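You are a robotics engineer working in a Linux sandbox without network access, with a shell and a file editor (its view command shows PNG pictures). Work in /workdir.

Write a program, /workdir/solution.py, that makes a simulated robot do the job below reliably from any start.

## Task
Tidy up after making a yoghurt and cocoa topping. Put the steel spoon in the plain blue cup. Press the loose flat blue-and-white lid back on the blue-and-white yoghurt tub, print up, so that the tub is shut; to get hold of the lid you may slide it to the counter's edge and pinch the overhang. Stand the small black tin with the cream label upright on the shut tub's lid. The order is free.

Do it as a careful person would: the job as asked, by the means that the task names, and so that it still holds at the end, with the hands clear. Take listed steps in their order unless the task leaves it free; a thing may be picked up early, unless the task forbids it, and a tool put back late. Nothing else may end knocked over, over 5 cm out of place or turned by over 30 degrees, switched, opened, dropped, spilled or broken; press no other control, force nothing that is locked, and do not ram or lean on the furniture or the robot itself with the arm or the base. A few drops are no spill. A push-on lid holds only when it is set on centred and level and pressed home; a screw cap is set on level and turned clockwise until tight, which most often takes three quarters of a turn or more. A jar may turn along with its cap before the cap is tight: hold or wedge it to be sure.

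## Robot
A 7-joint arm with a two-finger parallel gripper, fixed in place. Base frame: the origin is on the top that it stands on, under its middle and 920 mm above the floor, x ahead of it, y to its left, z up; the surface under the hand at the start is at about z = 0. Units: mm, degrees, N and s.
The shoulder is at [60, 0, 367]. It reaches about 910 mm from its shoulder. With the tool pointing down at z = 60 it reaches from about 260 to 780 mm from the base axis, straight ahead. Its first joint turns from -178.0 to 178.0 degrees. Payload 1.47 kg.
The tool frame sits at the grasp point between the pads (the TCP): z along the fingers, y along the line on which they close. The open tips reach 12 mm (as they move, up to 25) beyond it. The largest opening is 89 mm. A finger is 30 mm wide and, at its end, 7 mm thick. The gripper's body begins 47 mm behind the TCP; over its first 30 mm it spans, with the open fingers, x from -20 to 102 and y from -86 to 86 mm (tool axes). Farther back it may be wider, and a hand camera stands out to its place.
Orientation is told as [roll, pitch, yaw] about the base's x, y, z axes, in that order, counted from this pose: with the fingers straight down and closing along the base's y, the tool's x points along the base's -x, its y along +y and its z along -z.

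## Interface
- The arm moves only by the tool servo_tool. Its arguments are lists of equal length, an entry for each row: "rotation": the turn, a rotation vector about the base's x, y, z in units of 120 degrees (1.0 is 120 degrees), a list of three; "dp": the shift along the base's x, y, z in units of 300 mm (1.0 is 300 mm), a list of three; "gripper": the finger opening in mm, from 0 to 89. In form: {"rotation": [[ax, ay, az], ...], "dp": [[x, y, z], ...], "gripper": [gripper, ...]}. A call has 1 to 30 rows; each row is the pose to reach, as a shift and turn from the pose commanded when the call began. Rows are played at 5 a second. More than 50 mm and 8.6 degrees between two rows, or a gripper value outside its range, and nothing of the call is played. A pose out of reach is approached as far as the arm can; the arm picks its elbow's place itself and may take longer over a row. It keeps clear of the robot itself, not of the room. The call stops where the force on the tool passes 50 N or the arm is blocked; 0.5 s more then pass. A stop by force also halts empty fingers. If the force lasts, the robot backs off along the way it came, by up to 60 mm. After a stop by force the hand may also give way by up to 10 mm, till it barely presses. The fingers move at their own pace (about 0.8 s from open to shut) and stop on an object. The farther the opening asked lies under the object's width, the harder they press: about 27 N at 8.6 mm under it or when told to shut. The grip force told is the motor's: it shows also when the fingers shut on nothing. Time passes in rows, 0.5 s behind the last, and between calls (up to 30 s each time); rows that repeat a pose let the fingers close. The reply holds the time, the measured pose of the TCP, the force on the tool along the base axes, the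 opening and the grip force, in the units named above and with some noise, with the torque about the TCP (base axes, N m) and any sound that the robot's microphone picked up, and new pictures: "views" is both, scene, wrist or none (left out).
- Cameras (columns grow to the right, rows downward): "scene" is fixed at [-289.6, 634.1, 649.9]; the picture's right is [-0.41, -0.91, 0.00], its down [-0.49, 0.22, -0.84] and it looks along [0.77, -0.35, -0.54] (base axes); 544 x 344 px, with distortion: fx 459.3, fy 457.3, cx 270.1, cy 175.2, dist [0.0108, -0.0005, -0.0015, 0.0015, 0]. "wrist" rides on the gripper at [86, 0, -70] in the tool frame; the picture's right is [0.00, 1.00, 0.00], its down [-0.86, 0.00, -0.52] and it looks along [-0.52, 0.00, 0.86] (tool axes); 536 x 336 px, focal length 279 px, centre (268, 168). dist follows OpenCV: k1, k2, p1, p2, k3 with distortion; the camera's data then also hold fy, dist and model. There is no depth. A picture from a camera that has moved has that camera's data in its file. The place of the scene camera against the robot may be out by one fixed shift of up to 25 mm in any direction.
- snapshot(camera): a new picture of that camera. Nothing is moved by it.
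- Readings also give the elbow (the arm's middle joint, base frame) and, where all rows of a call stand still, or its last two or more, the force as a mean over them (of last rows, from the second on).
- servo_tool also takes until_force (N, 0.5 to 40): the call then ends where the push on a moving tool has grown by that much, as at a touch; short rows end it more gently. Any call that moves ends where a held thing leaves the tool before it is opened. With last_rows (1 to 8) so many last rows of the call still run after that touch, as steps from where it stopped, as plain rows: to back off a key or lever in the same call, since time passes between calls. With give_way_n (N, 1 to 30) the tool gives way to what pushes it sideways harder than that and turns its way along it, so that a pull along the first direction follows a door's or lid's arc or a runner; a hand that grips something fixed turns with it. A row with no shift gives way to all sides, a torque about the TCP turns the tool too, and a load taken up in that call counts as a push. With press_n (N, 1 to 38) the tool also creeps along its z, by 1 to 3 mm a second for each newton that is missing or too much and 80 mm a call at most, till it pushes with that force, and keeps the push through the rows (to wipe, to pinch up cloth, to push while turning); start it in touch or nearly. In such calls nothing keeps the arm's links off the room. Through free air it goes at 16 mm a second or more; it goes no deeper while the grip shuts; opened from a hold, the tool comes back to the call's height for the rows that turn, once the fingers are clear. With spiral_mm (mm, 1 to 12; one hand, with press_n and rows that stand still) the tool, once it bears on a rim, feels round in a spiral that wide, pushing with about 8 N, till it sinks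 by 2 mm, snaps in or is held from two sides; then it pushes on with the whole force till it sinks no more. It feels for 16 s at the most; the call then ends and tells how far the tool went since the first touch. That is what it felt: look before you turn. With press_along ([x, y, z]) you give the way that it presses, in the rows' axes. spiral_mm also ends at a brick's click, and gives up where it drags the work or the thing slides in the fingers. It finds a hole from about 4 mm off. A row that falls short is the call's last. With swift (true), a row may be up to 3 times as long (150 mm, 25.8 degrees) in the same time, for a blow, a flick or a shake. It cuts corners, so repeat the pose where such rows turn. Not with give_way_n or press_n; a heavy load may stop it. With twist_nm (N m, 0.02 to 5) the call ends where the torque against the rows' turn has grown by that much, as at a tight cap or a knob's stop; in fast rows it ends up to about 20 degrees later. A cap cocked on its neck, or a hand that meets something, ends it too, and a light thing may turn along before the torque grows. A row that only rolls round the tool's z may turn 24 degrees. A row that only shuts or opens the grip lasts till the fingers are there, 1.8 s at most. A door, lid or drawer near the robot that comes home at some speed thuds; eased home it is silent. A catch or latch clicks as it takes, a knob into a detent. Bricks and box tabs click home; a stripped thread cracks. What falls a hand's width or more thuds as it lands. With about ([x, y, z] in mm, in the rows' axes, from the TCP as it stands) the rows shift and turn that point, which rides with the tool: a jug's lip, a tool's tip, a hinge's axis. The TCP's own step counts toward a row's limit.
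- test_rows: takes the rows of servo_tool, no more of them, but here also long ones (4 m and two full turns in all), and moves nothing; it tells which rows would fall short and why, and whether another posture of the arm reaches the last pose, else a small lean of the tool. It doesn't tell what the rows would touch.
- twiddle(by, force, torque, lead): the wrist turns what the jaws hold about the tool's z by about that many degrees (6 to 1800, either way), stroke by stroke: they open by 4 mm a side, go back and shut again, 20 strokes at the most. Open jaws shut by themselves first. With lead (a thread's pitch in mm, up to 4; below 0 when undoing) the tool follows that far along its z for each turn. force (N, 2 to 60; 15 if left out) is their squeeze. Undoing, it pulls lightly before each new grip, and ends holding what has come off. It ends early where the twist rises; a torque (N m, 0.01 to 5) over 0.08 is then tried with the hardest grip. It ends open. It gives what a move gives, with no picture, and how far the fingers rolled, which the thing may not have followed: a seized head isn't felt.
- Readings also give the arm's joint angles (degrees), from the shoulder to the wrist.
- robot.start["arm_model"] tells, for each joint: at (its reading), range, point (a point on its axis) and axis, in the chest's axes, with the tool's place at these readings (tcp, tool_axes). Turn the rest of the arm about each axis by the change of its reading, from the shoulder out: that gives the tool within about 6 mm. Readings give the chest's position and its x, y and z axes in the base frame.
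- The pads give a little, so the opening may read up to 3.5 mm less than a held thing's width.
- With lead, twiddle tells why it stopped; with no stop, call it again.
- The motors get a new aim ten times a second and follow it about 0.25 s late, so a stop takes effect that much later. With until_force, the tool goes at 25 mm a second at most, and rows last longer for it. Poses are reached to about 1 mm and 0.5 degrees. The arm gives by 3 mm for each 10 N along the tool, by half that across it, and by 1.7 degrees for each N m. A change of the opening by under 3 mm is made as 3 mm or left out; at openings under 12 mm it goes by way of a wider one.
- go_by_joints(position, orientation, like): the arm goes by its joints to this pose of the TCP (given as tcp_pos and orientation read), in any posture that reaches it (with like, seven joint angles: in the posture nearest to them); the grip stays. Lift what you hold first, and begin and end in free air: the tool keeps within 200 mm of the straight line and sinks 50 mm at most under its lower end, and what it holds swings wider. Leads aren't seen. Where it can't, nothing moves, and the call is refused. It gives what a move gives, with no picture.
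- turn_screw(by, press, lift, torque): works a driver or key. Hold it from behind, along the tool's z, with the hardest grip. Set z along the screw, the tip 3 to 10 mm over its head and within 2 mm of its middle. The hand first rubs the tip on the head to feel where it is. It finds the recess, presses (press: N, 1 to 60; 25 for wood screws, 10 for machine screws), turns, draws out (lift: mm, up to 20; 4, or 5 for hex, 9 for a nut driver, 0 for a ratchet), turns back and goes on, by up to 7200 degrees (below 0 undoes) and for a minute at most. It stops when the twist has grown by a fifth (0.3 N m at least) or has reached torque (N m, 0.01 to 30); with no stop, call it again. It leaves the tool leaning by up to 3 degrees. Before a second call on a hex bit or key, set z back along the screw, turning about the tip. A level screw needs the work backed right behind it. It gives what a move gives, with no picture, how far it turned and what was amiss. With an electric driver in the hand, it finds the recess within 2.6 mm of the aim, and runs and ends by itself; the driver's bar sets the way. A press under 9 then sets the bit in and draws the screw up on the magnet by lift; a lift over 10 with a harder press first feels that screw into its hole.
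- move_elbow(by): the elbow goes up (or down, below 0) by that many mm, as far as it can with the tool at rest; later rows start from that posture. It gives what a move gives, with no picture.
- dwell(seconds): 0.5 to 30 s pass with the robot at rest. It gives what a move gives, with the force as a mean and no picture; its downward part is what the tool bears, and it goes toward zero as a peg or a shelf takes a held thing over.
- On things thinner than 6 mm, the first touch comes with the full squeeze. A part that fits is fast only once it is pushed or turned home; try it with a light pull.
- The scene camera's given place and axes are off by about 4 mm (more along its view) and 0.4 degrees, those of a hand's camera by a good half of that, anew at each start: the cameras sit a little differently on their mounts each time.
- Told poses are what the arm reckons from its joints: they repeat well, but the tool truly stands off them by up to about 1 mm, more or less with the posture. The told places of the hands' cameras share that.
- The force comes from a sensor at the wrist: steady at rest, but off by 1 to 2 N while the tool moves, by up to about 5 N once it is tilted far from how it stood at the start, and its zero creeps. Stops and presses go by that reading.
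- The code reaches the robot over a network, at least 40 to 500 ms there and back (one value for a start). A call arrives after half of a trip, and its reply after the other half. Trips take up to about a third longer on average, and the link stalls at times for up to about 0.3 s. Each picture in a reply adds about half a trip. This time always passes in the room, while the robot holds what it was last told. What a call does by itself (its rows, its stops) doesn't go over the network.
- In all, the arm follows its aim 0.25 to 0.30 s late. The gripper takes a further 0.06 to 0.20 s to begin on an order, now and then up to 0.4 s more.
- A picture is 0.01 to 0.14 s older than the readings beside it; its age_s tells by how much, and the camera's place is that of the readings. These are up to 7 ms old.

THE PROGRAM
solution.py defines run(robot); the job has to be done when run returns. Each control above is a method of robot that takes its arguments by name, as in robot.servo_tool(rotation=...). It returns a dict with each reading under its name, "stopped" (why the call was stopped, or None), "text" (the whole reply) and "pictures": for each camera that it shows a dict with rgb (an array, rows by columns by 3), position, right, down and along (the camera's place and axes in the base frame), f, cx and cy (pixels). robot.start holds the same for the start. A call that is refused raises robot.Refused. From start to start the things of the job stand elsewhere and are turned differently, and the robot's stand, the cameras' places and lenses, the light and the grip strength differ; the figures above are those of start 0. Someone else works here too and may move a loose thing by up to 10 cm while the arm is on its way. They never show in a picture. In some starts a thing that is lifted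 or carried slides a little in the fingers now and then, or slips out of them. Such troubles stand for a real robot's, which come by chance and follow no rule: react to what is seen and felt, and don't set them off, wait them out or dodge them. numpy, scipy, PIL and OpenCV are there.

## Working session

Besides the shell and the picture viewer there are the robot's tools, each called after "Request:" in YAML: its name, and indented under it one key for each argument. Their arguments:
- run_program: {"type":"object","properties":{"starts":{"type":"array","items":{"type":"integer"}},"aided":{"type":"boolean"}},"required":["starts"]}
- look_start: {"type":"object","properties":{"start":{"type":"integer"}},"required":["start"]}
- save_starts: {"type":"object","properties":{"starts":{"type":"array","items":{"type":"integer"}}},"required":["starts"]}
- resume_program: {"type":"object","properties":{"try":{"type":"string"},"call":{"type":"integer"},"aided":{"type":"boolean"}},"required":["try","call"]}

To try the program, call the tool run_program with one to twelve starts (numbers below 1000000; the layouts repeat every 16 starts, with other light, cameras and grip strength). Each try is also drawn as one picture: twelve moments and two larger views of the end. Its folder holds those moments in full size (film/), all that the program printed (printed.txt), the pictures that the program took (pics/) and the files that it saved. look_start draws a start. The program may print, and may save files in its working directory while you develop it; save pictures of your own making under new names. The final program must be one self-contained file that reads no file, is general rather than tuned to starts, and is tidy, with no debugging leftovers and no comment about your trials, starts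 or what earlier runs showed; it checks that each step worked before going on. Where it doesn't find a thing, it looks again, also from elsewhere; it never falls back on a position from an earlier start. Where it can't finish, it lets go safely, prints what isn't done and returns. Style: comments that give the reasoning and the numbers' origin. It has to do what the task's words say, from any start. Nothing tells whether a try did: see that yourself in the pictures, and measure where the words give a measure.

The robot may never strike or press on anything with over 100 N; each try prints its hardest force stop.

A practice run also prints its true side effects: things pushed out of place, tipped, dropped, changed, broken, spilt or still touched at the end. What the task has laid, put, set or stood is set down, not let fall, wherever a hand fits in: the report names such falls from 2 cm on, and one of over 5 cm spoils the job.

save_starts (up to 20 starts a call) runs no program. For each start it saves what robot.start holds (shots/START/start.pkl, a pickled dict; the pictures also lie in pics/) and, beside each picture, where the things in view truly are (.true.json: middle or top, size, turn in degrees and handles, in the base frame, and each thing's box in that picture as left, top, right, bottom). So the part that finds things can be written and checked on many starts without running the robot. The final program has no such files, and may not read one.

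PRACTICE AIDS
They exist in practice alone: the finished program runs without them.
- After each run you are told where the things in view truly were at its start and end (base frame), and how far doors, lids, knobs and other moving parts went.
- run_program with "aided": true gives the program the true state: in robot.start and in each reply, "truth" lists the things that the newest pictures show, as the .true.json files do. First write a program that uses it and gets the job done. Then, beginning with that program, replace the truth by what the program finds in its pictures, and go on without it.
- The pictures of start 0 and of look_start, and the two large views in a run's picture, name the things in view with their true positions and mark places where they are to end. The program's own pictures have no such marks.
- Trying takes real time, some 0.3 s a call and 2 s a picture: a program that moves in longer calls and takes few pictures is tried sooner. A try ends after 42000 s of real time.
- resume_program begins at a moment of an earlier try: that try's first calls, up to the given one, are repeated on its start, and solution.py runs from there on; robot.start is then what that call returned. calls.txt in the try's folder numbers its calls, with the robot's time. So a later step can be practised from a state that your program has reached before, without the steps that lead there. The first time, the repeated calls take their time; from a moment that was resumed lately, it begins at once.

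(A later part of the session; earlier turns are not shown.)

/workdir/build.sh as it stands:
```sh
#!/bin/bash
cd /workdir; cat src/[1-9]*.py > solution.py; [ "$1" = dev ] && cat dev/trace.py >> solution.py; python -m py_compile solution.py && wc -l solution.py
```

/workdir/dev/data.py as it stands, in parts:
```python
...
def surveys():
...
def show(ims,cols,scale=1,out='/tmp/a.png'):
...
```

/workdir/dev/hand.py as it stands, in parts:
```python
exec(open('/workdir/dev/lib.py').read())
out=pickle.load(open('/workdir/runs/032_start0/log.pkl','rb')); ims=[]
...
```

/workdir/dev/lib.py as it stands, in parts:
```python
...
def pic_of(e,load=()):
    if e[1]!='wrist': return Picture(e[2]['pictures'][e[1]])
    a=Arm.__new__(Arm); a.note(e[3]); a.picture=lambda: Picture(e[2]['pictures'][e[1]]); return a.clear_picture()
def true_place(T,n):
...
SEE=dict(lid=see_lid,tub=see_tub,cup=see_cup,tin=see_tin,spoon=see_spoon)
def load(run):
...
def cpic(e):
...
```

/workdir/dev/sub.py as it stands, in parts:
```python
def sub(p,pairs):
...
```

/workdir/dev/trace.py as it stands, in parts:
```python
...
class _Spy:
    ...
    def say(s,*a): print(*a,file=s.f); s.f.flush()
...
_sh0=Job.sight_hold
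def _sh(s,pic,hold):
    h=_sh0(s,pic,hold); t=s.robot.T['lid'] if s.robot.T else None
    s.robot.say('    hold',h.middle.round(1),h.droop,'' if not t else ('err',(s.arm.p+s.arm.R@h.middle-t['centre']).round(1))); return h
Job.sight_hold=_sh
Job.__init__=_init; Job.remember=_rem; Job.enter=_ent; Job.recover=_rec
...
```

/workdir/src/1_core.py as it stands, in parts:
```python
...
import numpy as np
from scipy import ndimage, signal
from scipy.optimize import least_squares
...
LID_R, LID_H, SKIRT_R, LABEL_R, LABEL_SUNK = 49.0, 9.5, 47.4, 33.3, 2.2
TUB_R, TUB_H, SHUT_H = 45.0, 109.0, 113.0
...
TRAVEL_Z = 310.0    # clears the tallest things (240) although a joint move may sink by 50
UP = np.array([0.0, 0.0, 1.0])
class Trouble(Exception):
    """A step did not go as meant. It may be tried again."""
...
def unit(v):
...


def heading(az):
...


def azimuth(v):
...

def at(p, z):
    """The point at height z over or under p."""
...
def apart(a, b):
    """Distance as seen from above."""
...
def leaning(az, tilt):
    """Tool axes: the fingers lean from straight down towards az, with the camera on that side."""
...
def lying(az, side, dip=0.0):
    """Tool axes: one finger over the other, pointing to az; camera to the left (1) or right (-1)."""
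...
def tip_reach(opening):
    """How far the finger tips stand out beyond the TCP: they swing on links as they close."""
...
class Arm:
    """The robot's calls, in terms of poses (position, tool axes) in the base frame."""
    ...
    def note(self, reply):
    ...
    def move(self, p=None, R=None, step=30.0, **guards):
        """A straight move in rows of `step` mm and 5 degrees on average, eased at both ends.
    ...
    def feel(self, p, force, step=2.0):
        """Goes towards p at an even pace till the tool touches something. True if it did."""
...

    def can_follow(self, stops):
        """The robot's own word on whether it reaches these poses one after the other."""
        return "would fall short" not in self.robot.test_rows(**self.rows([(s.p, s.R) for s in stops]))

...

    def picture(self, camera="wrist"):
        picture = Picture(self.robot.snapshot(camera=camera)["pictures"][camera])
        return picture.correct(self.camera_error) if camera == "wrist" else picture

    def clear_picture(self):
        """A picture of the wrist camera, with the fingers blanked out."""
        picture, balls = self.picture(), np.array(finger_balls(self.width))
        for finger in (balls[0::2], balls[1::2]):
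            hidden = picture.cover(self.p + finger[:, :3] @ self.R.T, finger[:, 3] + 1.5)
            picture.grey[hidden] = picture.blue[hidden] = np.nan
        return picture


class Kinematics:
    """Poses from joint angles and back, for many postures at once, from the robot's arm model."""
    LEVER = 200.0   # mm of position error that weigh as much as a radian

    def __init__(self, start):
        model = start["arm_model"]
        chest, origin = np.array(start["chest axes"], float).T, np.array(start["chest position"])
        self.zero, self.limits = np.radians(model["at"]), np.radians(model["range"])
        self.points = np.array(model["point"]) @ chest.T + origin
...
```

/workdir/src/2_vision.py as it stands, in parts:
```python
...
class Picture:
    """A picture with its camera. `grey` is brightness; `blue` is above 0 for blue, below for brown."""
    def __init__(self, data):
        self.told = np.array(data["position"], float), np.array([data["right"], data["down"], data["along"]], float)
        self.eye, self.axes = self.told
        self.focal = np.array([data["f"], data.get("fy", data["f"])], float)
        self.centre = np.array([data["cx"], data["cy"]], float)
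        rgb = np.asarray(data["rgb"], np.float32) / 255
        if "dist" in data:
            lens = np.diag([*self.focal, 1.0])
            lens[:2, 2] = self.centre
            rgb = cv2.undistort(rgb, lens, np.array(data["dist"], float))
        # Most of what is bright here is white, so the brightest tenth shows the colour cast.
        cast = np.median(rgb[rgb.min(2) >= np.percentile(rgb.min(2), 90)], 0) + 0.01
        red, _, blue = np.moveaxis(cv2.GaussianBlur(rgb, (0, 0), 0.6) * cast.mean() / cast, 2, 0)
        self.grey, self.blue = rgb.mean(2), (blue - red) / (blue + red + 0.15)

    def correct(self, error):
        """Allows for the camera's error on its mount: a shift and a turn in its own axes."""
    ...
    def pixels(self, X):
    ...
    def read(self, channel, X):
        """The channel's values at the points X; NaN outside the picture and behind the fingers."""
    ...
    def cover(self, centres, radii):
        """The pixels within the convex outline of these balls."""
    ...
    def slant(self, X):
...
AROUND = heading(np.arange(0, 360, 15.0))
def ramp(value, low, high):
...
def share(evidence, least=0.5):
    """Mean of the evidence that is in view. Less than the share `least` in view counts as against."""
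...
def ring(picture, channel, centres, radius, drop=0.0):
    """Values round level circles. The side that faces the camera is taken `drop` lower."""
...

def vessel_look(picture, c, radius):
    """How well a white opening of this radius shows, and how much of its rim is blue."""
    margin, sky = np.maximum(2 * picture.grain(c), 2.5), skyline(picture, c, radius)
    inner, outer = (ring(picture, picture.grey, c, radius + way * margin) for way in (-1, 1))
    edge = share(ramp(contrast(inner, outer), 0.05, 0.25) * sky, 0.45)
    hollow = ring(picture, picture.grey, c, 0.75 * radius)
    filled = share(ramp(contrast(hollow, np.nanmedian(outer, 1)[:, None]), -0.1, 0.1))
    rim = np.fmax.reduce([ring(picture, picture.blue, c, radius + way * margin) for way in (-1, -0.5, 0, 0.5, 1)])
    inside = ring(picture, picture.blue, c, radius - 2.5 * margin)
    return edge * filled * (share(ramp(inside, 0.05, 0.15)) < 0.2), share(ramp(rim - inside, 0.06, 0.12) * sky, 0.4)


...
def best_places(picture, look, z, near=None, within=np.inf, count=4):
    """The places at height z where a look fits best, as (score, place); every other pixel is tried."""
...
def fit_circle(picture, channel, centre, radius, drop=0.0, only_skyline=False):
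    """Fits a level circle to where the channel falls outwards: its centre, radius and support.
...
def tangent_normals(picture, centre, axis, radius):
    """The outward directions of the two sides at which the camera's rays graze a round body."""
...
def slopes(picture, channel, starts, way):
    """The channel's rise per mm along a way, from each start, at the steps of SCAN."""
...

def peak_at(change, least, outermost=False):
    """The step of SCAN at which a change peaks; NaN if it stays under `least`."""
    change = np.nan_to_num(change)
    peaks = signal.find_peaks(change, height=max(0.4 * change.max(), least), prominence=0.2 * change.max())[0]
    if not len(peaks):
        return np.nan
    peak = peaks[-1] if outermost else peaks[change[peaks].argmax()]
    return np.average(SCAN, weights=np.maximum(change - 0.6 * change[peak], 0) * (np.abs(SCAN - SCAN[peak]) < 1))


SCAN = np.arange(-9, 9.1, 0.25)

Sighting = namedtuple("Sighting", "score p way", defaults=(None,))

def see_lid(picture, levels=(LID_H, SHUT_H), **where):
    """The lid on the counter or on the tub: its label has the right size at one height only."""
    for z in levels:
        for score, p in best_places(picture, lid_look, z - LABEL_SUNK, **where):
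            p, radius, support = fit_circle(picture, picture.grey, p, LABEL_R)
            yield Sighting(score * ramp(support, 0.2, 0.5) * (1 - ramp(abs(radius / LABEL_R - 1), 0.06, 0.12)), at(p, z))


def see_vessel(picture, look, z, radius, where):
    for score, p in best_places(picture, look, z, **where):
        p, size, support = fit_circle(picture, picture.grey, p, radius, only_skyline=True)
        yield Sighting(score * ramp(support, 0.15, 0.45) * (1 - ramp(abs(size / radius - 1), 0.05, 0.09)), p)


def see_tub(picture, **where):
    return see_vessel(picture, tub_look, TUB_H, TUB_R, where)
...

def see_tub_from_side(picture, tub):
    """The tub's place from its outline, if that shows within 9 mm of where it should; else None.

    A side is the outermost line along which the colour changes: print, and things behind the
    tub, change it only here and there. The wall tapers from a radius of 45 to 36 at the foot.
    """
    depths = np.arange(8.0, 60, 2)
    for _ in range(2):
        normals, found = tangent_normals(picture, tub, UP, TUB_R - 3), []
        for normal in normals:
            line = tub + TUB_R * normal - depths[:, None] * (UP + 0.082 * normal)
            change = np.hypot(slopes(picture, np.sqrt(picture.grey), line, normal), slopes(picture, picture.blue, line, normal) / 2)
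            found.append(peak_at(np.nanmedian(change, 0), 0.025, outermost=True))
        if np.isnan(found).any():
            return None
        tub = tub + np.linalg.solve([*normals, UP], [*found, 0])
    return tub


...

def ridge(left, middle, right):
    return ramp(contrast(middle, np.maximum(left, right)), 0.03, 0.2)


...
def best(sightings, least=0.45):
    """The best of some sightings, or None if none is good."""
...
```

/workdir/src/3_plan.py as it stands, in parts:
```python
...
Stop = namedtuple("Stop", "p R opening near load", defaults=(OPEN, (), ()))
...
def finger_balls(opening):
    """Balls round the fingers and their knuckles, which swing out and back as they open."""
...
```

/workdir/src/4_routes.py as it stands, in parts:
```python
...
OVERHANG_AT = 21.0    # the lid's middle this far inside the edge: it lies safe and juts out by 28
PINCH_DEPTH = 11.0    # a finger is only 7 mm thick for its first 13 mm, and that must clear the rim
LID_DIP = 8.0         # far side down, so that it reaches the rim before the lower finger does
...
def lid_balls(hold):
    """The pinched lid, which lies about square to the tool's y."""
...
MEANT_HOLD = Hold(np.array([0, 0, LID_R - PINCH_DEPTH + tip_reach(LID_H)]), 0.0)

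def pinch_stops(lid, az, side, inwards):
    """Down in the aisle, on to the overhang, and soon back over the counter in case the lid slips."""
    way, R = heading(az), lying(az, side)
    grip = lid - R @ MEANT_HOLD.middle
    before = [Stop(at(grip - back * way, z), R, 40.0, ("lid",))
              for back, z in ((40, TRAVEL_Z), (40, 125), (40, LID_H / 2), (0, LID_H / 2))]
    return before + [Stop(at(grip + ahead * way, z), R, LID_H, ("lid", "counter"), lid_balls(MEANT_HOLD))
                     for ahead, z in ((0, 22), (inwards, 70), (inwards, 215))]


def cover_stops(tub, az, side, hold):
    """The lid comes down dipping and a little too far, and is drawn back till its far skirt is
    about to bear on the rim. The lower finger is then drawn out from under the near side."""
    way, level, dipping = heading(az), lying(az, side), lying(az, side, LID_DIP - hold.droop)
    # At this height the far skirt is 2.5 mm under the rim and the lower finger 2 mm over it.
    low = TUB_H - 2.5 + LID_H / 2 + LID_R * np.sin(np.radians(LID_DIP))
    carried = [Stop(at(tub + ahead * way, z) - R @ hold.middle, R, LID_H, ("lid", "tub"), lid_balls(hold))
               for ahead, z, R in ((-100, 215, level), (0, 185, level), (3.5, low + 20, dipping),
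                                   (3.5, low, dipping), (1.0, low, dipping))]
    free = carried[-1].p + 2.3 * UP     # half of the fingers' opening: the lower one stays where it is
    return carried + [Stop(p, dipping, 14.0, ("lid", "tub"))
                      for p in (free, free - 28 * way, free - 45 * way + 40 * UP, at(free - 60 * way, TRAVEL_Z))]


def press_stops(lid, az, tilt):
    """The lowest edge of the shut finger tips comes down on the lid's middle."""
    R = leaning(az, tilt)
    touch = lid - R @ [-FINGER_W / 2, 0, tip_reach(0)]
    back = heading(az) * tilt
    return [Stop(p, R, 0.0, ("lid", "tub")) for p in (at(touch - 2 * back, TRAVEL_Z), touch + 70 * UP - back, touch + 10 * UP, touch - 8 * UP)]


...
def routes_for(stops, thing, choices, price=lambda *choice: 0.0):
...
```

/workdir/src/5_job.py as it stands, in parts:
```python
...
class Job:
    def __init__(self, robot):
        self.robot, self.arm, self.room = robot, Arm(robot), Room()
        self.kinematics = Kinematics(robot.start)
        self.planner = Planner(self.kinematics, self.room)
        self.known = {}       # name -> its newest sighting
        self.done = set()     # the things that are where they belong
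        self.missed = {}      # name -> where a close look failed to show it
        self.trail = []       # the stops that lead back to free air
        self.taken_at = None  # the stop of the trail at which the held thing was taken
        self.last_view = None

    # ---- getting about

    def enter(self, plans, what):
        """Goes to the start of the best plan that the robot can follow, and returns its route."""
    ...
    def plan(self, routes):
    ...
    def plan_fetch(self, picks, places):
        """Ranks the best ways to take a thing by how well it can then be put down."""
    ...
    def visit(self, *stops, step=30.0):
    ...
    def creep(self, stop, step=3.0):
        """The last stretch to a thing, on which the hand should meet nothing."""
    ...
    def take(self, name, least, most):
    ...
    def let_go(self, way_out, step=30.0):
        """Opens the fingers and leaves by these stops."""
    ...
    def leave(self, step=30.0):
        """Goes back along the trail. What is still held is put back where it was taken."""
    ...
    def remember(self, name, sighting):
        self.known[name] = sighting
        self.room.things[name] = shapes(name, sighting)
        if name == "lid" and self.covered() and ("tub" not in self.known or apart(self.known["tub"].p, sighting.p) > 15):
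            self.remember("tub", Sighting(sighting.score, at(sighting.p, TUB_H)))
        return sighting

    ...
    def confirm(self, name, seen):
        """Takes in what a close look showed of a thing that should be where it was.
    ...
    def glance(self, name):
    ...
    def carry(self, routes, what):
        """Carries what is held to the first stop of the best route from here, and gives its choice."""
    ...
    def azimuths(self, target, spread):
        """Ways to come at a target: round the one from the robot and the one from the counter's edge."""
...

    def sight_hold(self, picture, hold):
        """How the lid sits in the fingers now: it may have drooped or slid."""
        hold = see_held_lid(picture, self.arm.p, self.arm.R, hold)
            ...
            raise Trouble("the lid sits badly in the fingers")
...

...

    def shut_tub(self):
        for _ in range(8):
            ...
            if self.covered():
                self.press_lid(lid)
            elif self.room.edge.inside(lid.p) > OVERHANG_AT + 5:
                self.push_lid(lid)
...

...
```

```bash
cd /workdir; cp -r src /tmp/src_before; python - <<'EOF'
exec(open('dev/sub.py').read())
sub('src/1_core.py',[
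('''    def can_follow(self''','''    def weigh(self):
        """The force on the tool, as a mean at rest."""
        self.note(self.robot.dwell(seconds=0.6))
        return np.array(self.reply["mean force"], float)

    def ease(self, unloaded):
        """Gives way, in small steps, to whatever has come to push the tool since it was `unloaded`."""
        for _ in range(7):
            push = self.weigh() - unloaded
            if np.linalg.norm(push) < 0.8:      # the reading wanders by some 0.3 N
                return
            self.move(self.p + 1.3 * unit(push))
        raise Trouble("the hand does not come free")

    def bear_down(self, force, shift=np.zeros(3), **extras):
        """Presses straight down, and drags along by `shift`. True if something snapped."""
        count = 6 + int(np.linalg.norm(shift) / 1.5)
        rows = self.rows([(self.p + share * shift, self.R) for share in np.linspace(0, 1, count)])
        self.note(self.robot.servo_tool(**rows, press_n=force, press_along=[0, 0, -1], **extras))
        return "snap" in self.reply.get("heard", "")

    def can_follow(self'''),
(('    def picture(self, camera','class Kinematics'),'''    def picture(self, camera="wrist"):
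        """A new picture. In one of the wrist camera the fingers are blanked out."""
        picture = Picture(self.robot.snapshot(camera=camera)["pictures"][camera])
        if camera == "wrist":
            picture.correct(self.camera_error)
            balls = np.array(finger_balls(self.width))
            for finger in (balls[0::2], balls[1::2]):
                hidden = picture.cover(self.p + finger[:, :3] @ self.R.T, finger[:, 3] + 1.5)
                picture.grey[hidden] = picture.blue[hidden] = np.nan
        return picture


'''),
])
sub('src/2_vision.py',[
("so the brightest tenth shows","so the brightest 4 % show"),
("np.percentile(rgb.min(2), 90)","np.percentile(rgb.min(2), 96)"),
('''def vessel_look(''','''def underside_look(picture, c):
    """A plain blue disc."""
    blue = np.minimum.reduce([ring(picture, picture.blue, c, r) for r in (12, 28, 40)])
    return share(ramp(blue - ring(picture, picture.blue, c, 55, LID_H), 0.05, 0.2) * ramp(blue, 0.1, 0.25), 0.7)


def vessel_look('''),
(('def see_lid(','def see_vessel'),'''def see_lid(picture, levels=(LID_H, SHUT_H), **where):
    """The lid on the counter or on the tub: its label has the right size at one height only.

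    Its way is that of its print: down, should it have turned over in a fall.
    """
    for z in levels:
        for score, p in best_places(picture, lid_look, z - LABEL_SUNK, **where):
            p, radius, support = fit_circle(picture, picture.grey, p, LABEL_R)
            yield Sighting(score * ramp(support, 0.2, 0.5) * (1 - ramp(abs(radius / LABEL_R - 1), 0.06, 0.12)), at(p, z), UP)
    for score, p in best_places(picture, underside_look, LID_H, **where):
        p, radius, support = fit_circle(picture, picture.blue * picture.grey, p, LID_R - 1, drop=LID_H)
        yield Sighting(score * ramp(support, 0.3, 0.6) * (1 - ramp(abs(radius / LID_R - 1), 0.06, 0.1)), p, -UP)


'''),
(('def see_tub_from_side','def ridge('),'''def tub_stands_at(picture, tub):
    """Whether both sides of the tub's outline show within 4 mm of where they should.

    A side is a line along which the colour changes all the way: print, and things behind the
    tub, change it only here and there. The wall tapers from a radius of 45 to 36 at the foot.
    """
    for normal in tangent_normals(picture, tub, UP, TUB_R - 3):
        line = tub + TUB_R * normal - np.arange(8.0, 80, 2)[:, None] * (UP + 0.082 * normal)
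        change = np.hypot(slopes(picture, np.sqrt(picture.grey), line, normal), slopes(picture, picture.blue, line, normal) / 2)
        if not (np.nanmedian(change, 0)[np.abs(SCAN) < 4] > 0.025).any():
            return False
    return True


Hold = namedtuple("Hold", "middle droop")     # of the pinched lid: in the tool frame, and in degrees


def see_held_lid(picture, p, R):
    """How the lid sits in the fingers, from its blue far end; None if that does not show.

    The camera sees it edge on. It may have drooped, or swung sideways about the pinch.
    """
    droops = np.arange(-10, 25, 0.5)
    aheads = np.cos(np.radians(droops))[:, None] * R[:, 2] - np.sin(np.radians(droops))[:, None] * np.sign(R[2, 1]) * R[:, 1]
    axes = np.cross(aheads, R[:, 0])
    middles = p + (tip_reach(LID_H) - PINCH_DEPTH) * R[:, 2] + LID_R * aheads
    across = (middles + 36 * R[:, 0] + 10 * aheads)[:, None] + np.arange(-6, 6.1)[:, None] * axes[:, None]
    blue = np.nan_to_num(ramp(picture.read(picture.blue, across), 0.08, 0.25)).mean(1)
    k = int(round(np.average(np.arange(len(droops)), weights=np.maximum(blue - 0.7 * blue.max(), 1e-9))))
    far = max(tangent_normals(picture, middles[k], axes[k], SKIRT_R), key=lambda normal: normal @ R[:, 0])
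    end = middles[k] + SKIRT_R * far + np.arange(-2, 2.1)[:, None] * axes[k]
    fall = np.nan_to_num(-slopes(picture, picture.blue, end, far).mean(0))
    if blue.max() < 0.6 or fall.max() < 0.05:
        return None
    swing = SCAN[fall.argmax()]
    swing -= np.clip(swing, -1.5, 1.5)      # that much is the camera's own error
    return Hold((middles[k] - p) @ R + [swing, 0, 0], droops[k])


'''),
(('def peak_at(','SCAN = '),''),
("from scipy import ndimage, signal","") if False else ("SCAN = np.arange(-9, 9.1, 0.25)","SCAN = np.arange(-9, 9.1, 0.25)"),
])
sub('src/1_core.py',[("from scipy import ndimage, signal","from scipy import ndimage")])
sub('src/4_routes.py',[
("PINCH_DEPTH = 11.0 ","PINCH_DEPTH = 9.0  "),
(('def pinch_stops','def press_stops'),'''def pinch_stops(lid, az, side, inwards):
    """Down in the aisle, on to the overhang, and soon back over the counter in case the lid slips.

    A lid that lies print down is then rolled over, with the camera passing above the hand.
    """
    way, R = heading(az), lying(az, side)
    grip = at(lid.p, LID_H / 2) - R @ MEANT_HOLD.middle
    before = [Stop(at(grip - back * way, z), R, 40.0, ("lid",))
              for back, z in ((40, TRAVEL_Z), (40, 125), (40, LID_H / 2), (0, LID_H / 2))]
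    lifted = [(0, 22, R), (inwards, 70, R), (inwards, 215, R)]
    if lid.way[2] < 0:
        lifted += [(inwards, 215, leaning(az, 90)), (inwards, 215, lying(az, -side))]
    return before + [Stop(at(grip + ahead * way, z), R, LID_H, ("lid", "counter"), lid_balls(MEANT_HOLD))
                     for ahead, z, R in lifted]


def cover_stops(tub, az, side, hold):
    """The lid comes down dipping and a little too far, so that its far skirt passes the rim, and is
    drawn back a little. The lower finger is then drawn out from under the near side."""
    way, level, dipping = heading(az), lying(az, side), lying(az, side, LID_DIP - hold.droop)
    # At this height the far skirt is 2.5 mm under the rim and the lower finger 2 mm over it.
    low = TUB_H - 2.5 + LID_H / 2 + LID_R * np.sin(np.radians(LID_DIP))
    carried = [Stop(at(tub + ahead * way, z) - R @ hold.middle, R, LID_H, ("lid", "tub"), lid_balls(hold))
               for ahead, z, R in ((-100, 215, level), (0, 185, level), (3.2, low + 20, dipping),
                                   (3.2, low, dipping), (1.5, low, dipping))]
    free = carried[-1].p + 2.0 * UP     # half of the fingers' opening: the lower one stays where it is
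    out = free - 26 * way + 3 * UP
    return carried + [Stop(p, dipping, 14.0, ("lid", "tub")) for p in (free, out, out - 17 * way + 40 * UP, at(out - 32 * way, TRAVEL_Z))]


'''),
])
s=open('src/5_job.py').read().replace('clear_picture()','picture()'); open('src/5_job.py','w').write(s)
sub('src/5_job.py',[
("apart(self.known[\"tub\"].p, sighting.p) > 15)","apart(self.known[\"tub\"].p, sighting.p) > 22)"),
(('    def sight_hold','    def shut_tub'),'''    def sight_hold(self, picture):
        hold = see_held_lid(picture, self.arm.p, self.arm.R)
        if hold is None or hold.droop > 20:
            raise Trouble("the lid sits badly in the fingers")
        return hold

    def check_tub(self, picture):
        """A check only: seen from the side, the tub's distance is too unsure to aim by."""
        tub = self.known["tub"]
        self.confirm("tub", tub if tub_stands_at(picture, tub.p) else None)

    def cover_tub(self, lid):
        inward, tub = azimuth(self.room.edge.inward), self.known["tub"].p

        def places(az, side, inwards, hold=MEANT_HOLD):
            return routes_for(cover_stops, tub, [(way, side * lid.way[2], hold) for way in self.azimuths(tub, 90)])

        choices = [(inward + turn, side, inwards) for turn in range(-30, 31, 10) for side in (1, -1) for inwards in (50, 0)]
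        picks = routes_for(pinch_stops, lid, choices, lambda az, side, inwards: abs(az - inward) / 10 + 4 * (not inwards))
        route = self.enter(self.plan_fetch(picks, places), "pinch the lid")
        _, look, before, grip, *lifted = route.stops
        self.visit(look)
        self.glance("lid")      # a check only: this view is too flat to aim by
        self.visit(before)
        self.creep(grip)
        self.take("lid", 6.0, 12.0)
        self.visit(*lifted, step=15.0)
        del self.room.things["lid"]
        az, side, hold = self.carry(places(*route.choice, self.sight_hold(self.arm.picture())), "the tub")
        for stage in (1, 2):
            self.visit(cover_stops(tub, az, side, hold)[stage], step=15.0)
            picture = self.arm.picture()
            hold = self.sight_hold(picture)
            self.check_tub(picture)
        over, low, hooked, free, *way_out = cover_stops(tub, az, side, hold)[2:]
        self.visit(over)
        # The tub tips at about 2 N and would fling the lid off as it rocked back, so nothing may bear on it.
        unloaded = self.arm.weigh()
        for stop in (low, hooked):
            self.arm.feel(stop.p, 2.0)
            self.arm.ease(unloaded)
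        if self.arm.p[2] > hooked.p[2] + 9:
            raise Trouble("the lid does not come down on the tub")
        self.check_tub(self.arm.picture())
        self.remember("lid", Sighting(1.0, at(tub, SHUT_H), UP))
        self.taken_at, self.trail, self.arm.opening = None, way_out[::-1], free.opening
        self.arm.move(self.arm.p + free.p - hooked.p, step=1.0)
        self.arm.ease(unloaded)
        self.let_go([stop._replace(p=stop.p + self.arm.p - free.p) for stop in way_out], step=4.0)

    def press_lid(self, lid, in_doubt):
        choices = [(az, tilt) for az in self.azimuths(lid.p, 90)[::2] for tilt in (10, 20, 30, 40)]
        route = self.enter(self.plan(routes_for(press_stops, lid.p, choices, lambda az, tilt: tilt / 15)), "press the lid")
        _, high, over, seated = route.stops
        self.visit(high, over)
        if not self.arm.feel(seated.p - 8 * UP, 2.0):
            raise Trouble("the lid is not on the tub")
        # A lid that is off by a millimetre or more rides on the rim, 3 mm too high. Under a light
        # finger it slides there without tipping the tub, and drops in as it passes the middle.
        shut = False
        if in_doubt or self.arm.p[2] > seated.p[2] + 1.2:
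            shut |= self.arm.bear_down(3, at(self.known["tub"].p - lid.p, 0))
        if in_doubt or self.arm.p[2] > seated.p[2] + 1.2:
            shut |= self.arm.bear_down(3, spiral_mm=10 if in_doubt else 6)
        # The arm bends sideways under load, so the force rises and falls by steps, giving way.
        for force in (12, 20, 27, 33, 38):
            shut |= self.arm.bear_down(force, give_way_n=1)
            if self.arm.reply["stopped"] or (shut and force >= 20):
                break
        for force in (28, 19, 11, 5, 1.5):
            if force < self.arm.force[2]:
                self.arm.bear_down(force, give_way_n=1)
        if shut:
            self.done.add("lid")
        self.arm.move(self.arm.p + 35 * UP)
        self.trail.pop()
        self.leave()

'''),
("                self.press_lid(lid)\n","                self.press_lid(lid, in_doubt=self.presses > 0)\n                self.presses += 1\n"),
("        self.last_view = None\n","        self.last_view = None\n        self.presses = 0\n"),
])
sub('src/4_routes.py',[("touch + 10 * UP, touch - 8 * UP)]","touch + 12 * UP, touch)]")])
sub('dev/trace.py',[(("def _sh(s,pic,hold):","Job.sight_hold=_sh"),"""def _sh(s,pic):
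    h=_sh0(s,pic); t=s.robot.T['lid'] if s.robot.T else None
    s.robot.say('    hold',h.middle.round(1),h.droop,'' if not t else ('true',((t['centre']-s.arm.p)@s.arm.R).round(1))); return h
""")])
sub('dev/lib.py',[("a.picture=lambda: Picture(e[2]['pictures'][e[1]]); return a.clear_picture()","a.camera_error=np.zeros(6); a.robot=types.SimpleNamespace(snapshot=lambda camera:e[2]); return a.picture()")])
EOF
cat > dev/ev5.py <<'EOF'
exec(open('/workdir/dev/lib.py').read())
np.set_printoptions(suppress=True,linewidth=200)
for run in sys.argv[1:]:
    for i,e in enumerate(load(run)):
        if 'cover_tub' not in e[0] or not 8<e[3]['gripper_width']<12 or 'lid' not in e[5]: continue
        a=Arm.__new__(Arm); a.note(e[3]); pic=cpic(e); h=see_held_lid(pic,a.p,a.R)
        tl=np.array(e[5]['lid']['centre']); tt=at(e[5]['dairy tub']['centre'],TUB_H)
        s=f'{run} {i} z {a.p[2]:.0f} true {((tl-a.p)@a.R).round(1)} tilt {e[5]["lid"]["tilt"]-np.degrees(np.arcsin(-a.R[2,2])):.0f} '
        if h: s+=f'held {h[0].round(1)} {h[1]}'
        if apart(tl,tt)<30:
            s+=' tub '+' '.join(f'{r}:{np.mean([tub_stands_at(pic,tt+r*w) for w in AROUND]):.2f}' for r in (2,8,15,30,60,100))
        print(s)
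EOF
python dev/ev5.py 033_start33 033_start35 033_start36 033_start37 033_start38 033_start39 030_start32 030_start34
```

```text
033_start33 20 z 215 true [-0.3  0.  63.9] tilt 1 held [-1.5  0.4 65.7] 0.5
033_start33 21 z 185 true [-1.4 -0.7 63.6] tilt 0 held [-2.2  0.4 65.7] 0.5 tub 2:1.00 8:0.50 15:0.29 30:0.08 60:0.00 100:0.00
033_start33 22 z 148 true [-1.1 -0.2 63.8] tilt -0 held [-1.5  0.4 65.7] 0.5 tub 2:1.00 8:0.50 15:0.38 30:0.12 60:0.08 100:0.00
033_start35 20 z 214 true [-0.7 -1.2 62.9] tilt -0 held [-0.  -1.3 65.7] 1.5
033_start35 21 z 186 true [-1.5 -0.8 62.9] tilt 0 held [-0.5 -0.9 65.7] 1.0 tub 2:1.00 8:0.42 15:0.12 30:0.00 60:0.00 100:0.00
033_start35 22 z 147 true [-0.5 -1.  62.4] tilt -0 held [-0.2 -0.9 65.7] 1.0 tub 2:1.00 8:0.38 15:0.17 30:0.04 60:0.00 100:0.00
033_start35 30 z 216 true [-2.5 -1.8 62.9] tilt -0 held [-1.7 -1.3 65.7] 1.5
033_start35 31 z 187 true [-2.  -1.6 62.2] tilt 1 held [-1.5 -1.3 65.7] 1.5 tub 2:1.00 8:0.42 15:0.17 30:0.00 60:0.00 100:0.00
033_start35 32 z 146 true [-2.3 -1.1 62. ] tilt 1 held [-1.5 -1.3 65.7] 1.5 tub 2:1.00 8:0.38 15:0.17 30:0.04 60:0.00 100:0.00
033_start35 41 z 215 true [-0.5 -0.  62.4] tilt 1 held [-0.  -0.9 65.7] 1.0
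033_start35 42 z 186 true [-1.1 -0.8 62. ] tilt 0 held [-0.2 -0.9 65.7] 1.0 tub 2:1.00 8:0.38 15:0.21 30:0.00 60:0.00 100:0.00
033_start35 43 z 147 true [-1.  -1.2 62.2] tilt 0 held [-0.2 -1.3 65.7] 1.5 tub 2:1.00 8:0.42 15:0.21 30:0.04 60:0.00 100:0.00
033_start36 20 z 215 true [-0.1 -0.8 61.9] tilt 1 held [-0.  -0.9 65.7] 1.0
033_start36 21 z 185 true [-0.3 -1.2 62. ] tilt 1 held [-0.  -0.9 65.7] 1.0 tub 2:1.00 8:0.67 15:0.33 30:0.00 60:0.00 100:0.00
033_start36 22 z 147 true [-0.8 -1.1 62.8] tilt 1 held [-0.  -1.3 65.7] 1.5 tub 2:1.00 8:0.46 15:0.21 30:0.04 60:0.00 100:0.00
033_start37 20 z 215 true [ 1.6  0.2 62.2] tilt 2 held [ 0.  -0.  65.7] 0.0
033_start37 21 z 184 true [ 2.4 -2.4 62.7] tilt 2 held [-0.  -1.3 65.7] 1.5 tub 2:1.00 8:0.29 15:0.08 30:0.00 60:0.00 100:0.00
033_start37 22 z 146 true [ 1.2 -2.1 62.9] tilt 2 held [ 0.  -1.3 65.7] 1.5 tub 2:1.00 8:0.33 15:0.12 30:0.04 60:0.00 100:0.00
033_start38 20 z 215 true [-0.1  0.2 64.9] tilt 1 held [ 0.  -0.9 65.7] 1.0
033_start38 21 z 186 true [ 0.4  0.1 64.3] tilt 0 held [-0.  -0.9 65.7] 1.0 tub 2:1.00 8:0.42 15:0.04 30:0.00 60:0.00 100:0.00
033_start38 22 z 147 true [ 0.6 -0.  64.8] tilt 0 held [-0.  -1.3 65.7] 1.5 tub 2:1.00 8:0.42 15:0.25 30:0.04 60:0.00 100:0.00
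033_start39 20 z 215 true [ 1.1  0.  63.3] tilt -0 held [ 0.  -0.4 65.7] 0.5
033_start39 21 z 186 true [ 0.7  0.2 63.5] tilt 0 held [ 0.  -0.4 65.7] 0.5 tub 2:1.00 8:0.46 15:0.17 30:0.00 60:0.00 100:0.00
033_start39 22 z 147 true [ 0.  -0.2 63.3] tilt 0 held [ 0.  -0.9 65.7] 1.0 tub 2:1.00 8:0.46 15:0.25 30:0.00 60:0.00 100:0.00
030_start32 23 z 5 true [ 0.8  0.1 64.4] tilt 0 held [-0.  -1.3 65.7] 1.5
030_start32 24 z 185 true [ 1.1 -8.2 63.9] tilt 10 held [-0.  -7.7 65.1] 9.0 tub 2:1.00 8:0.54 15:0.17 30:0.00 60:0.00 100:0.00
030_start32 25 z 146 true [ 1.3 -7.3 64.1] tilt 10 held [ 0.  -7.7 65.1] 9.0 tub 2:1.00 8:0.58 15:0.21 30:0.04 60:0.00 100:0.00
030_start34 23 z 4 true [-1.2  1.1 64.5] tilt 1 held [ 0.8 -0.4 65.7] 0.5
030_start34 24 z 185 true [-2.1  1.  64. ] tilt 1 held [-0.  -0.4 65.7] 0.5 tub 2:1.00 8:0.67 15:0.12 30:0.00 60:0.00 100:0.00
030_start34 25 z 147 true [-2.   0.6 64. ] tilt -0 held [ 0.  -0.4 65.7] 0.5 tub 2:1.00 8:0.67 15:0.17 30:0.00 60:0.00 100:0.00
```

```bash
cd /workdir; cat > dev/ev1.py <<'EOF'
exec(open('/workdir/dev/lib.py').read())
import time
close=dict(lid=0,spoon=5,cup=6,tin=7,tub=8)
names=sys.argv[1:] or list(SEE)
for n in names:
    t0=time.time(); G=[]; C=[]; B=[]; E=[]
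    for s,log,T in surveys():
        p=true_place(T,n); good=[]; bad=(0,None); err=None
        for i,e in enumerate(log):
            P=pic_of(e); g=0
            for x in SEE[n](P):
                if apart(x.p,p)<14 and (n!='lid' or x.way[2]>0):
                    if x.score>g:
                        g=x.score
                        if i==close[n]: err=apart(x.p,p)
                elif x.score>bad[0]: bad=(round(float(x.score),2),s,i,P.pixels(x.p).round().tolist(),round(apart(x.p,p)))
            good.append(g)
        G.append(max(good[:5])); C.append(good[close[n]]); B.append(bad); E.append(err or 0)
    print(n,'survey',np.sort(G)[:4].round(2),'close',np.sort(C)[:4].round(2),'err',np.sort(E)[-2:].round(1),'false',sorted(B,key=lambda b:-b[0])[:3],round((time.time()-t0)/144,2),'s/pic')
EOF
(python dev/ev1.py lid tub > /tmp/e1.txt &  python dev/ev1.py cup tin spoon > /tmp/e2.txt; wait); cat /tmp/e1.txt /tmp/e2.txt
python - <<'EOF'
exec(open('dev/lib.py').read())
for run in ('033_start37','033_start33'):
    out=[]
    for i,e in enumerate(load(run)[:60]):
        t=e[5].get('lid')
        if e[1]!='wrist' or not t or t['tilt']<170: continue
        pic=cpic(e); p=at(t['centre'],LID_H); u,v=pic.pixels(p)
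        if not (30<u<500 and 30<v<300): continue
        s=best(see_lid(pic),0)
        out.append((i,round(pic.slant(p)),None if s is None else (round(float(s.score),2),(s.p-p).round(1).tolist(),s.way[2].item())))
    print(run,out[:12])
EOF
```

```text
lid survey [1. 1. 1. 1.] close [1. 1. 1. 1.] err [4.3 8.1] false [(0.49, 24, 1, [285.0, 293.0], 23), (0.48, 19, 1, [283.0, 276.0], 57), (0.48, 20, 1, [284.0, 281.0], 49)] 1.34 s/pic
tub survey [0.68 0.68 0.78 0.93] close [0.71 0.78 0.8  0.8 ] err [4.1 6.8] false [(0.53, 29, 4, [288.0, 46.0], 316), (0.51, 23, 4, [261.0, 38.0], 283), (0.46, 27, 4, [301.0, 45.0], 448)] 0.9 s/pic
cup survey [0.78 0.79 0.81 0.81] close [0.83 0.86 0.86 0.87] err [4.2 7.9] false [(0.2, 17, 7, [347.0, 209.0], 238), (0.15, 31, 7, [337.0, 220.0], 161), (0.09, 25, 4, [167.0, 124.0], 333)] 0.89 s/pic
tin survey [0.99 0.99 0.99 0.99] close [1. 1. 1. 1.] err [3.9 5.8] false [(0.49, 19, 7, [383.0, 202.0], 128), (0.49, 24, 1, [503.0, 203.0], 94), (0.41, 30, 7, [310.0, 107.0], 79)] 0.85 s/pic
spoon survey [0.7  0.75 0.83 0.91] close [0.69 0.75 0.77 0.81] err [4.4 9.4] false [(0.6, 18, 5, [229.0, 230.0], 176), (0.58, 30, 4, [319.0, 197.0], 171), (0.55, 21, 6, [151.0, 20.0], 176)] 0.34 s/pic
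033_start37 [(23, 23, (1.0, [1.7, -2.2, 0.0], -1.0)), (24, 28, (1.0, [2.5, -2.4, 0.0], -1.0)), (25, 5, (1.0, [0.8, -1.8, 0.0], -1.0)), (26, 16, (0.85, [0.6, -1.4, 0.0], -1.0)), (27, 39, (0.88, [1.1, 0.3, 0.0], -1.0)), (29, 25, (1.0, [1.8, -1.0, 0.0], -1.0)), (30, 35, (0.59, [1.3, -2.6, 0.0], -1.0)), (31, 16, (1.0, [1.8, -2.6, -0.0], -1.0)), (32, 10, (1.0, [1.0, -1.9, 0.0], -1.0)), (33, 29, (1.0, [1.6, 0.2, 0.0], -1.0)), (35, 27, (1.0, [2.5, -2.1, 0.0], -1.0)), (36, 31, (1.0, [2.4, -2.2, 0.0], -1.0))]
033_start33 [(30, 19, (0.6, [-1.2, -0.7, 0.0], -1.0)), (31, 31, (1.0, [0.2, -0.0, 0.0], -1.0)), (32, 15, (1.0, [-0.3, -1.1, 0.0], -1.0)), (36, 36, (0.12, [257.8, 24.8, 103.5], 1.0)), (37, 21, (0.69, [-0.9, 0.1, 0.0], -1.0)), (38, 12, (1.0, [-1.0, -1.2, 0.0], -1.0)), (42, 27, (0.3, [-3.3, 0.0, 0.0], -1.0)), (43, 8, (0.99, [-0.2, -0.8, 0.0], -1.0)), (44, 22, (1.0, [-0.5, -1.9, 0.0], -1.0)), (45, 24, (1.0, [-0.5, -2.1, 0.0], -1.0)), (47, 26, (0.68, [-3.1, -0.3, 0.0], -1.0)), (48, 38, (0.94, [-1.6, 1.5, 0.0], -1.0))]
```

```bash
cd /workdir; ./build.sh dev; cat > dev/sum.py <<'EOF'
import sys,glob,re
for d in sorted(glob.glob(f'/workdir/runs/{sys.argv[1]}_start*'),key=lambda d:int(d.split('start')[1])):
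    try: L=open(d+'/trace.txt').read().splitlines()
    except: continue
    out=[]; 
    for i,l in enumerate(L):
        m=re.search(r'tcp|t ([\d.]+) \[([^\]]*)\] F \[([^\]]*)\]',l)
        if 'RECOVER' in l: out.append('\n    !'+l.split(':',1)[1][:70]+' @'+next((x.split()[0] for x in L[i::-1] if x[0].isdigit()),'')+'\n   ')
        elif l.startswith('    hold'): out.append(re.sub(r'\s+',' ',l).replace("('true', array(",'/').replace('))','')) if 'ease' not in l and (i+1<len(L) and 'can_follow' not in L[i+1] and 'feel' not in L[i+1] and 'weigh' in L[min(i+3,len(L)-1)]) else None
        elif 'move<ease' in l: out.append('ease')
        elif 'press_lid' in l and m and ('bear_down' in l or 'feel' in l):
            z=m.group(2).split(',')[2]; f=m.group(3).split(',')[2]; out.append(f'{float(f):.0f}N@{z.strip()}'+('*' if 'snap' in l else '')+('B' if 'blocked' in l else ''))
    ts=[x for l in L for x in re.findall(r' t ([\d.]+) \[',l)]
    print(d.split('/')[-1],'t',ts[-1],' '.join(out))
EOF
```

```text
1508 solution.py
```

Request:
run_program:
  starts: [33,37,38,40,41,42]
  aided: true

```text
start 33: the program ran to its end; ended at 288 s after 150 calls; force stops 0; side effects: none; picture: runs/047_start33/film.png
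truly, at the start (base frame, mm): cupping spoon middle [422.0, 371.0, 7.0], turned 27.0 degrees; bean cup middle [612.0, 502.0, 43.0], turned 25.0 degrees; dairy tub middle [470.0, 505.0, 55.0], turned 0.0 degrees; cocoa tin middle [750.0, 419.0, 43.0], turned 58.0 degrees; lid middle [330.0, 533.0, 5.0], turned -90.0 degrees
truly, at the end (base frame, mm): cupping spoon middle [619.0, 532.0, 73.0], turned -95.0 degrees; bean cup middle [612.0, 502.0, 43.0], turned 25.0 degrees; dairy tub middle [470.0, 505.0, 55.0], turned 0.0 degrees; cocoa tin middle [470.0, 503.0, 155.0], turned 38.0 degrees; lid middle [470.0, 505.0, 108.0], turned -95.0 degrees; cocoa tin lid middle [470.0, 503.0, 213.0], turned 38.0 degrees
truly, parts that move: kettle lid turns from 0 (shut) to 82 (open) degrees: -0 at the start, -0 to -0 on the way, -0 at the end; bottle fridge door turns from 0 (shut) to 100 (open) degrees: 0 at the start, 0 to 0 on the way, 0 at the end; kettle switch turns from 0 (shut) to 14 (open) degrees: -0 at the start, -0 to -0 on the way, -0 at the end
done: ['lid', 'spoon', 'tin']

start 37: the program ran to its end; ended at 342 s after 154 calls; force stops 0; side effects: none; picture: runs/047_start37/film.png
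truly, at the start (base frame, mm): cupping spoon middle [548.0, 468.0, 7.0], turned 175.0 degrees; bean cup middle [403.0, 343.0, 43.0], turned 121.0 degrees; dairy tub middle [438.0, 698.0, 55.0], turned 127.0 degrees; cocoa tin middle [722.0, 450.0, 43.0], turned -55.0 degrees; lid middle [330.0, 541.0, 5.0], turned -90.0 degrees; kettle lid middle [616.0, 105.0, 215.0], turned to -0.0 degrees (shut 0.0, open 82.0); cocoa tin lid middle [722.0, 450.0, 100.0], turned -55.0 degrees; kettle middle [625.0, 78.0, 114.0], turned -70.0 degrees; coffee box middle [750.0, 311.0, 85.0], turned -98.0 degrees; kettle base middle [614.0, 108.0, 12.0], turned -70.0 degrees
truly, at the end (base frame, mm): cupping spoon middle [431.0, 321.0, 77.0], turned 142.0 degrees; bean cup middle [403.0, 343.0, 43.0], turned 121.0 degrees; cocoa tin middle [438.0, 698.0, 155.0], turned -21.0 degrees; lid middle [438.0, 698.0, 108.0], turned -75.0 degrees; cocoa tin lid middle [438.0, 698.0, 213.0], turned -21.0 degrees; recipe block middle [750.0, 730.0, 95.0], turned -90.0 degrees
truly, parts that move: kettle lid turns from 0 (shut) to 82 (open) degrees: -0 at the start, -0 to -0 on the way, -0 at the end; kettle switch turns from 0 (shut) to 14 (open) degrees: -0 at the start, -0 to -0 on the way, -0 at the end; bottle fridge door turns from 0 (shut) to 100 (open) degrees: 0 at the start, 0 to 0 on the way, 0 at the end
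done: ['lid', 'spoon', 'tin']

start 38: the program ran to its end; ended at 400 s after 185 calls; force stops 3, the hardest at 132 N; side effects: none; picture: runs/047_start38/film.png
truly, at the start (base frame, mm): cupping spoon middle [318.0, 356.0, 7.0], turned 86.0 degrees; bean cup middle [455.0, 466.0, 43.0], turned -175.0 degrees; dairy tub middle [430.0, 741.0, 55.0], turned 41.0 degrees; cocoa tin middle [580.0, 424.0, 43.0], turned 10.0 degrees; lid middle [330.0, 533.0, 5.0], turned -90.0 degrees; kettle lid middle [616.0, 97.0, 215.0], turned to -0.0 degrees (shut 0.0, open 82.0); kettle middle [625.0, 70.0, 114.0], turned -70.0 degrees; kettle switch middle [542.0, 15.0, 38.0], turned to -0.0 degrees (shut 0.0, open 14.0); cocoa tin lid middle [580.0, 424.0, 100.0], turned 10.0 degrees; kettle base middle [614.0, 100.0, 12.0], turned -70.0 degrees; coffee box middle [750.0, 303.0, 85.0], turned -98.0 degrees
truly, at the end (base frame, mm): cupping spoon middle [485.0, 479.0, 74.0], turned -155.0 degrees; bean cup middle [455.0, 466.0, 43.0], turned -175.0 degrees; dairy tub middle [430.0, 741.0, 55.0], turned 41.0 degrees; cocoa tin middle [580.0, 424.0, 43.0], turned 10.0 degrees; lid middle [430.0, 741.0, 108.0], turned -76.0 degrees; kettle lid middle [626.0, 94.0, 215.0], turned to -0.0 degrees (shut 0.0, open 82.0); cocoa tin lid middle [580.0, 424.0, 100.0], turned 10.0 degrees; coffee box middle [750.0, 303.0, 85.0], turned -98.0 degrees; kettle middle [627.0, 66.0, 114.0], turned -87.0 degrees; kettle base middle [620.0, 97.0, 12.0], turned -72.0 degrees; kettle switch middle [532.0, 36.0, 38.0], turned to 0.0 degrees (shut 0.0, open 14.0)
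truly, parts that move: kettle lid turns from 0 (shut) to 82 (open) degrees: -0 at the start, -0 to -0 on the way, -0 at the end; kettle switch turns from 0 (shut) to 14 (open) degrees: -0 at the start, -0 to -0 on the way, 0 at the end; bottle fridge door turns from 0 (shut) to 100 (open) degrees: 0 at the start, 0 to 0 on the way, 0 at the end
tin: stopped in row 6: the force on the tool passed its limit at 106 N (the readings are from after the stop); the commanded pose is now the measured one
tin: stopped in row 7: the force on the tool passed its limit at 95 N (the readings are from after the stop); the commanded pose is now the measured one
tin: stopped in row 7: the force on the tool passed its limit at 132 N (the readings are from after the stop); the commanded pose is now the measured one
tin: stopped in row 7: the arm was blocked; the commanded pose is now the measured one
tin: stopped in row 6: the arm was blocked (hand on something outside); the commanded pose is now the measured one
tin: stopped in row 6: the arm was blocked (hand on something outside); the commanded pose is now the measured one
done: ['lid', 'spoon']

start 40: the program ran to its end; ended at 340 s after 178 calls; force stops 0; side effects: none; picture: runs/047_start40/film.png
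truly, at the start (base frame, mm): cupping spoon middle [518.0, 91.0, 7.0], turned 92.0 degrees; bean cup middle [709.0, 38.0, 43.0], turned 33.0 degrees; dairy tub middle [812.0, 307.0, 55.0], turned 68.0 degrees; cocoa tin middle [919.0, -11.0, 43.0], turned 106.0 degrees; lid middle [680.0, 214.0, 5.0], turned -135.0 degrees
truly, at the end (base frame, mm): cupping spoon middle [718.0, 0.0, 78.0], turned 100.0 degrees; bean cup middle [709.0, 38.0, 43.0], turned 33.0 degrees; dairy tub middle [812.0, 307.0, 55.0], turned 68.0 degrees; cocoa tin middle [810.0, 307.0, 155.0], turned 114.0 degrees; lid middle [812.0, 307.0, 108.0], turned -108.0 degrees; cocoa tin lid middle [810.0, 307.0, 213.0], turned 114.0 degrees
truly, parts that move: kettle lid turns from 0 (shut) to 82 (open) degrees: -0 at the start, -0 to -0 on the way, -0 at the end; kettle switch turns from 0 (shut) to 14 (open) degrees: -0 at the start, -0 to -0 on the way, -0 at the end; bottle fridge door turns from 0 (shut) to 100 (open) degrees: 0 at the start, 0 to 0 on the way, 0 at the end
done: ['lid', 'spoon', 'tin']

start 41: the program ran to its end; ended at 865 s after 396 calls; force stops 0; side effects: none; picture: runs/047_start41/film.png
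truly, at the start (base frame, mm): cupping spoon middle [513.0, -1.0, 7.0], turned 3.0 degrees; bean cup middle [690.0, -188.0, 43.0], turned -3.0 degrees; dairy tub middle [738.0, 272.0, 55.0], turned 55.0 degrees; cocoa tin middle [890.0, -107.0, 43.0], turned -44.0 degrees; lid middle [635.0, 168.0, 5.0], turned -135.0 degrees; kettle lid middle [529.0, -342.0, 215.0], turned to -0.0 degrees (shut 0.0, open 82.0)
truly, at the end (base frame, mm): cupping spoon middle [703.0, -218.0, 73.0], turned 105.0 degrees; bean cup middle [690.0, -188.0, 43.0], turned -3.0 degrees; dairy tub middle [738.0, 270.0, 55.0], turned 55.0 degrees; cocoa tin middle [739.0, 271.0, 155.0], turned -47.0 degrees; lid middle [738.0, 270.0, 108.0], turned -118.0 degrees; kettle lid middle [529.0, -342.0, 215.0], turned to -0.0 degrees (shut 0.0, open 82.0); coffee box middle [769.0, -291.0, 85.0], turned -143.0 degrees; kettle middle [516.0, -367.0, 114.0], turned -115.0 degrees; kettle base middle [530.0, -339.0, 12.0], turned -115.0 degrees; kettle switch middle [419.0, -348.0, 38.0], turned to -0.0 degrees (shut 0.0, open 14.0)
truly, parts that move: kettle lid turns from 0 (shut) to 82 (open) degrees: -0 at the start, -0 to -0 on the way, -0 at the end; kettle switch turns from 0 (shut) to 14 (open) degrees: -0 at the start, -0 to -0 on the way, -0 at the end; bottle fridge door turns from 0 (shut) to 100 (open) degrees: 0 at the start, 0 to 0 on the way, 0 at the end
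spoon: the cup is nowhere to be seen
spoon: the cup is nowhere to be seen
spoon: the cup is nowhere to be seen
spoon: the cup is nowhere to be seen
spoon: the cup is nowhere to be seen
spoon: the cup is nowhere to be seen
done: ['lid', 'tin']

start 42: the program ran to its end; ended at 261 s after 152 calls; force stops 0; side effects: none; picture: runs/047_start42/film.png
truly, at the start (base frame, mm): cupping spoon middle [561.0, 21.0, 7.0], turned 79.0 degrees; bean cup middle [710.0, -52.0, 43.0], turned -24.0 degrees; dairy tub middle [825.0, 117.0, 55.0], turned -174.0 degrees; cocoa tin middle [903.0, -39.0, 43.0], turned -64.0 degrees; lid middle [687.0, 161.0, 5.0], turned -135.0 degrees
truly, at the end (base frame, mm): cupping spoon middle [712.0, -86.0, 75.0], turned 95.0 degrees; bean cup middle [710.0, -52.0, 43.0], turned -24.0 degrees; dairy tub middle [825.0, 117.0, 55.0], turned -174.0 degrees; cocoa tin middle [826.0, 117.0, 155.0], turned -89.0 degrees; lid middle [825.0, 117.0, 108.0], turned -128.0 degrees; cocoa tin lid middle [826.0, 117.0, 213.0], turned -89.0 degrees; recipe block middle [1047.0, -14.0, 95.0], turned -135.0 degrees
truly, parts that move: kettle lid turns from 0 (shut) to 82 (open) degrees: -0 at the start, -0 to -0 on the way, -0 at the end; kettle switch turns from 0 (shut) to 14 (open) degrees: -0 at the start, -0 to -0 on the way, -0 at the end; bottle fridge door turns from 0 (shut) to 100 (open) degrees: 0 at the start, 0 to 0 on the way, 0 at the end
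done: ['lid', 'spoon', 'tin']
```

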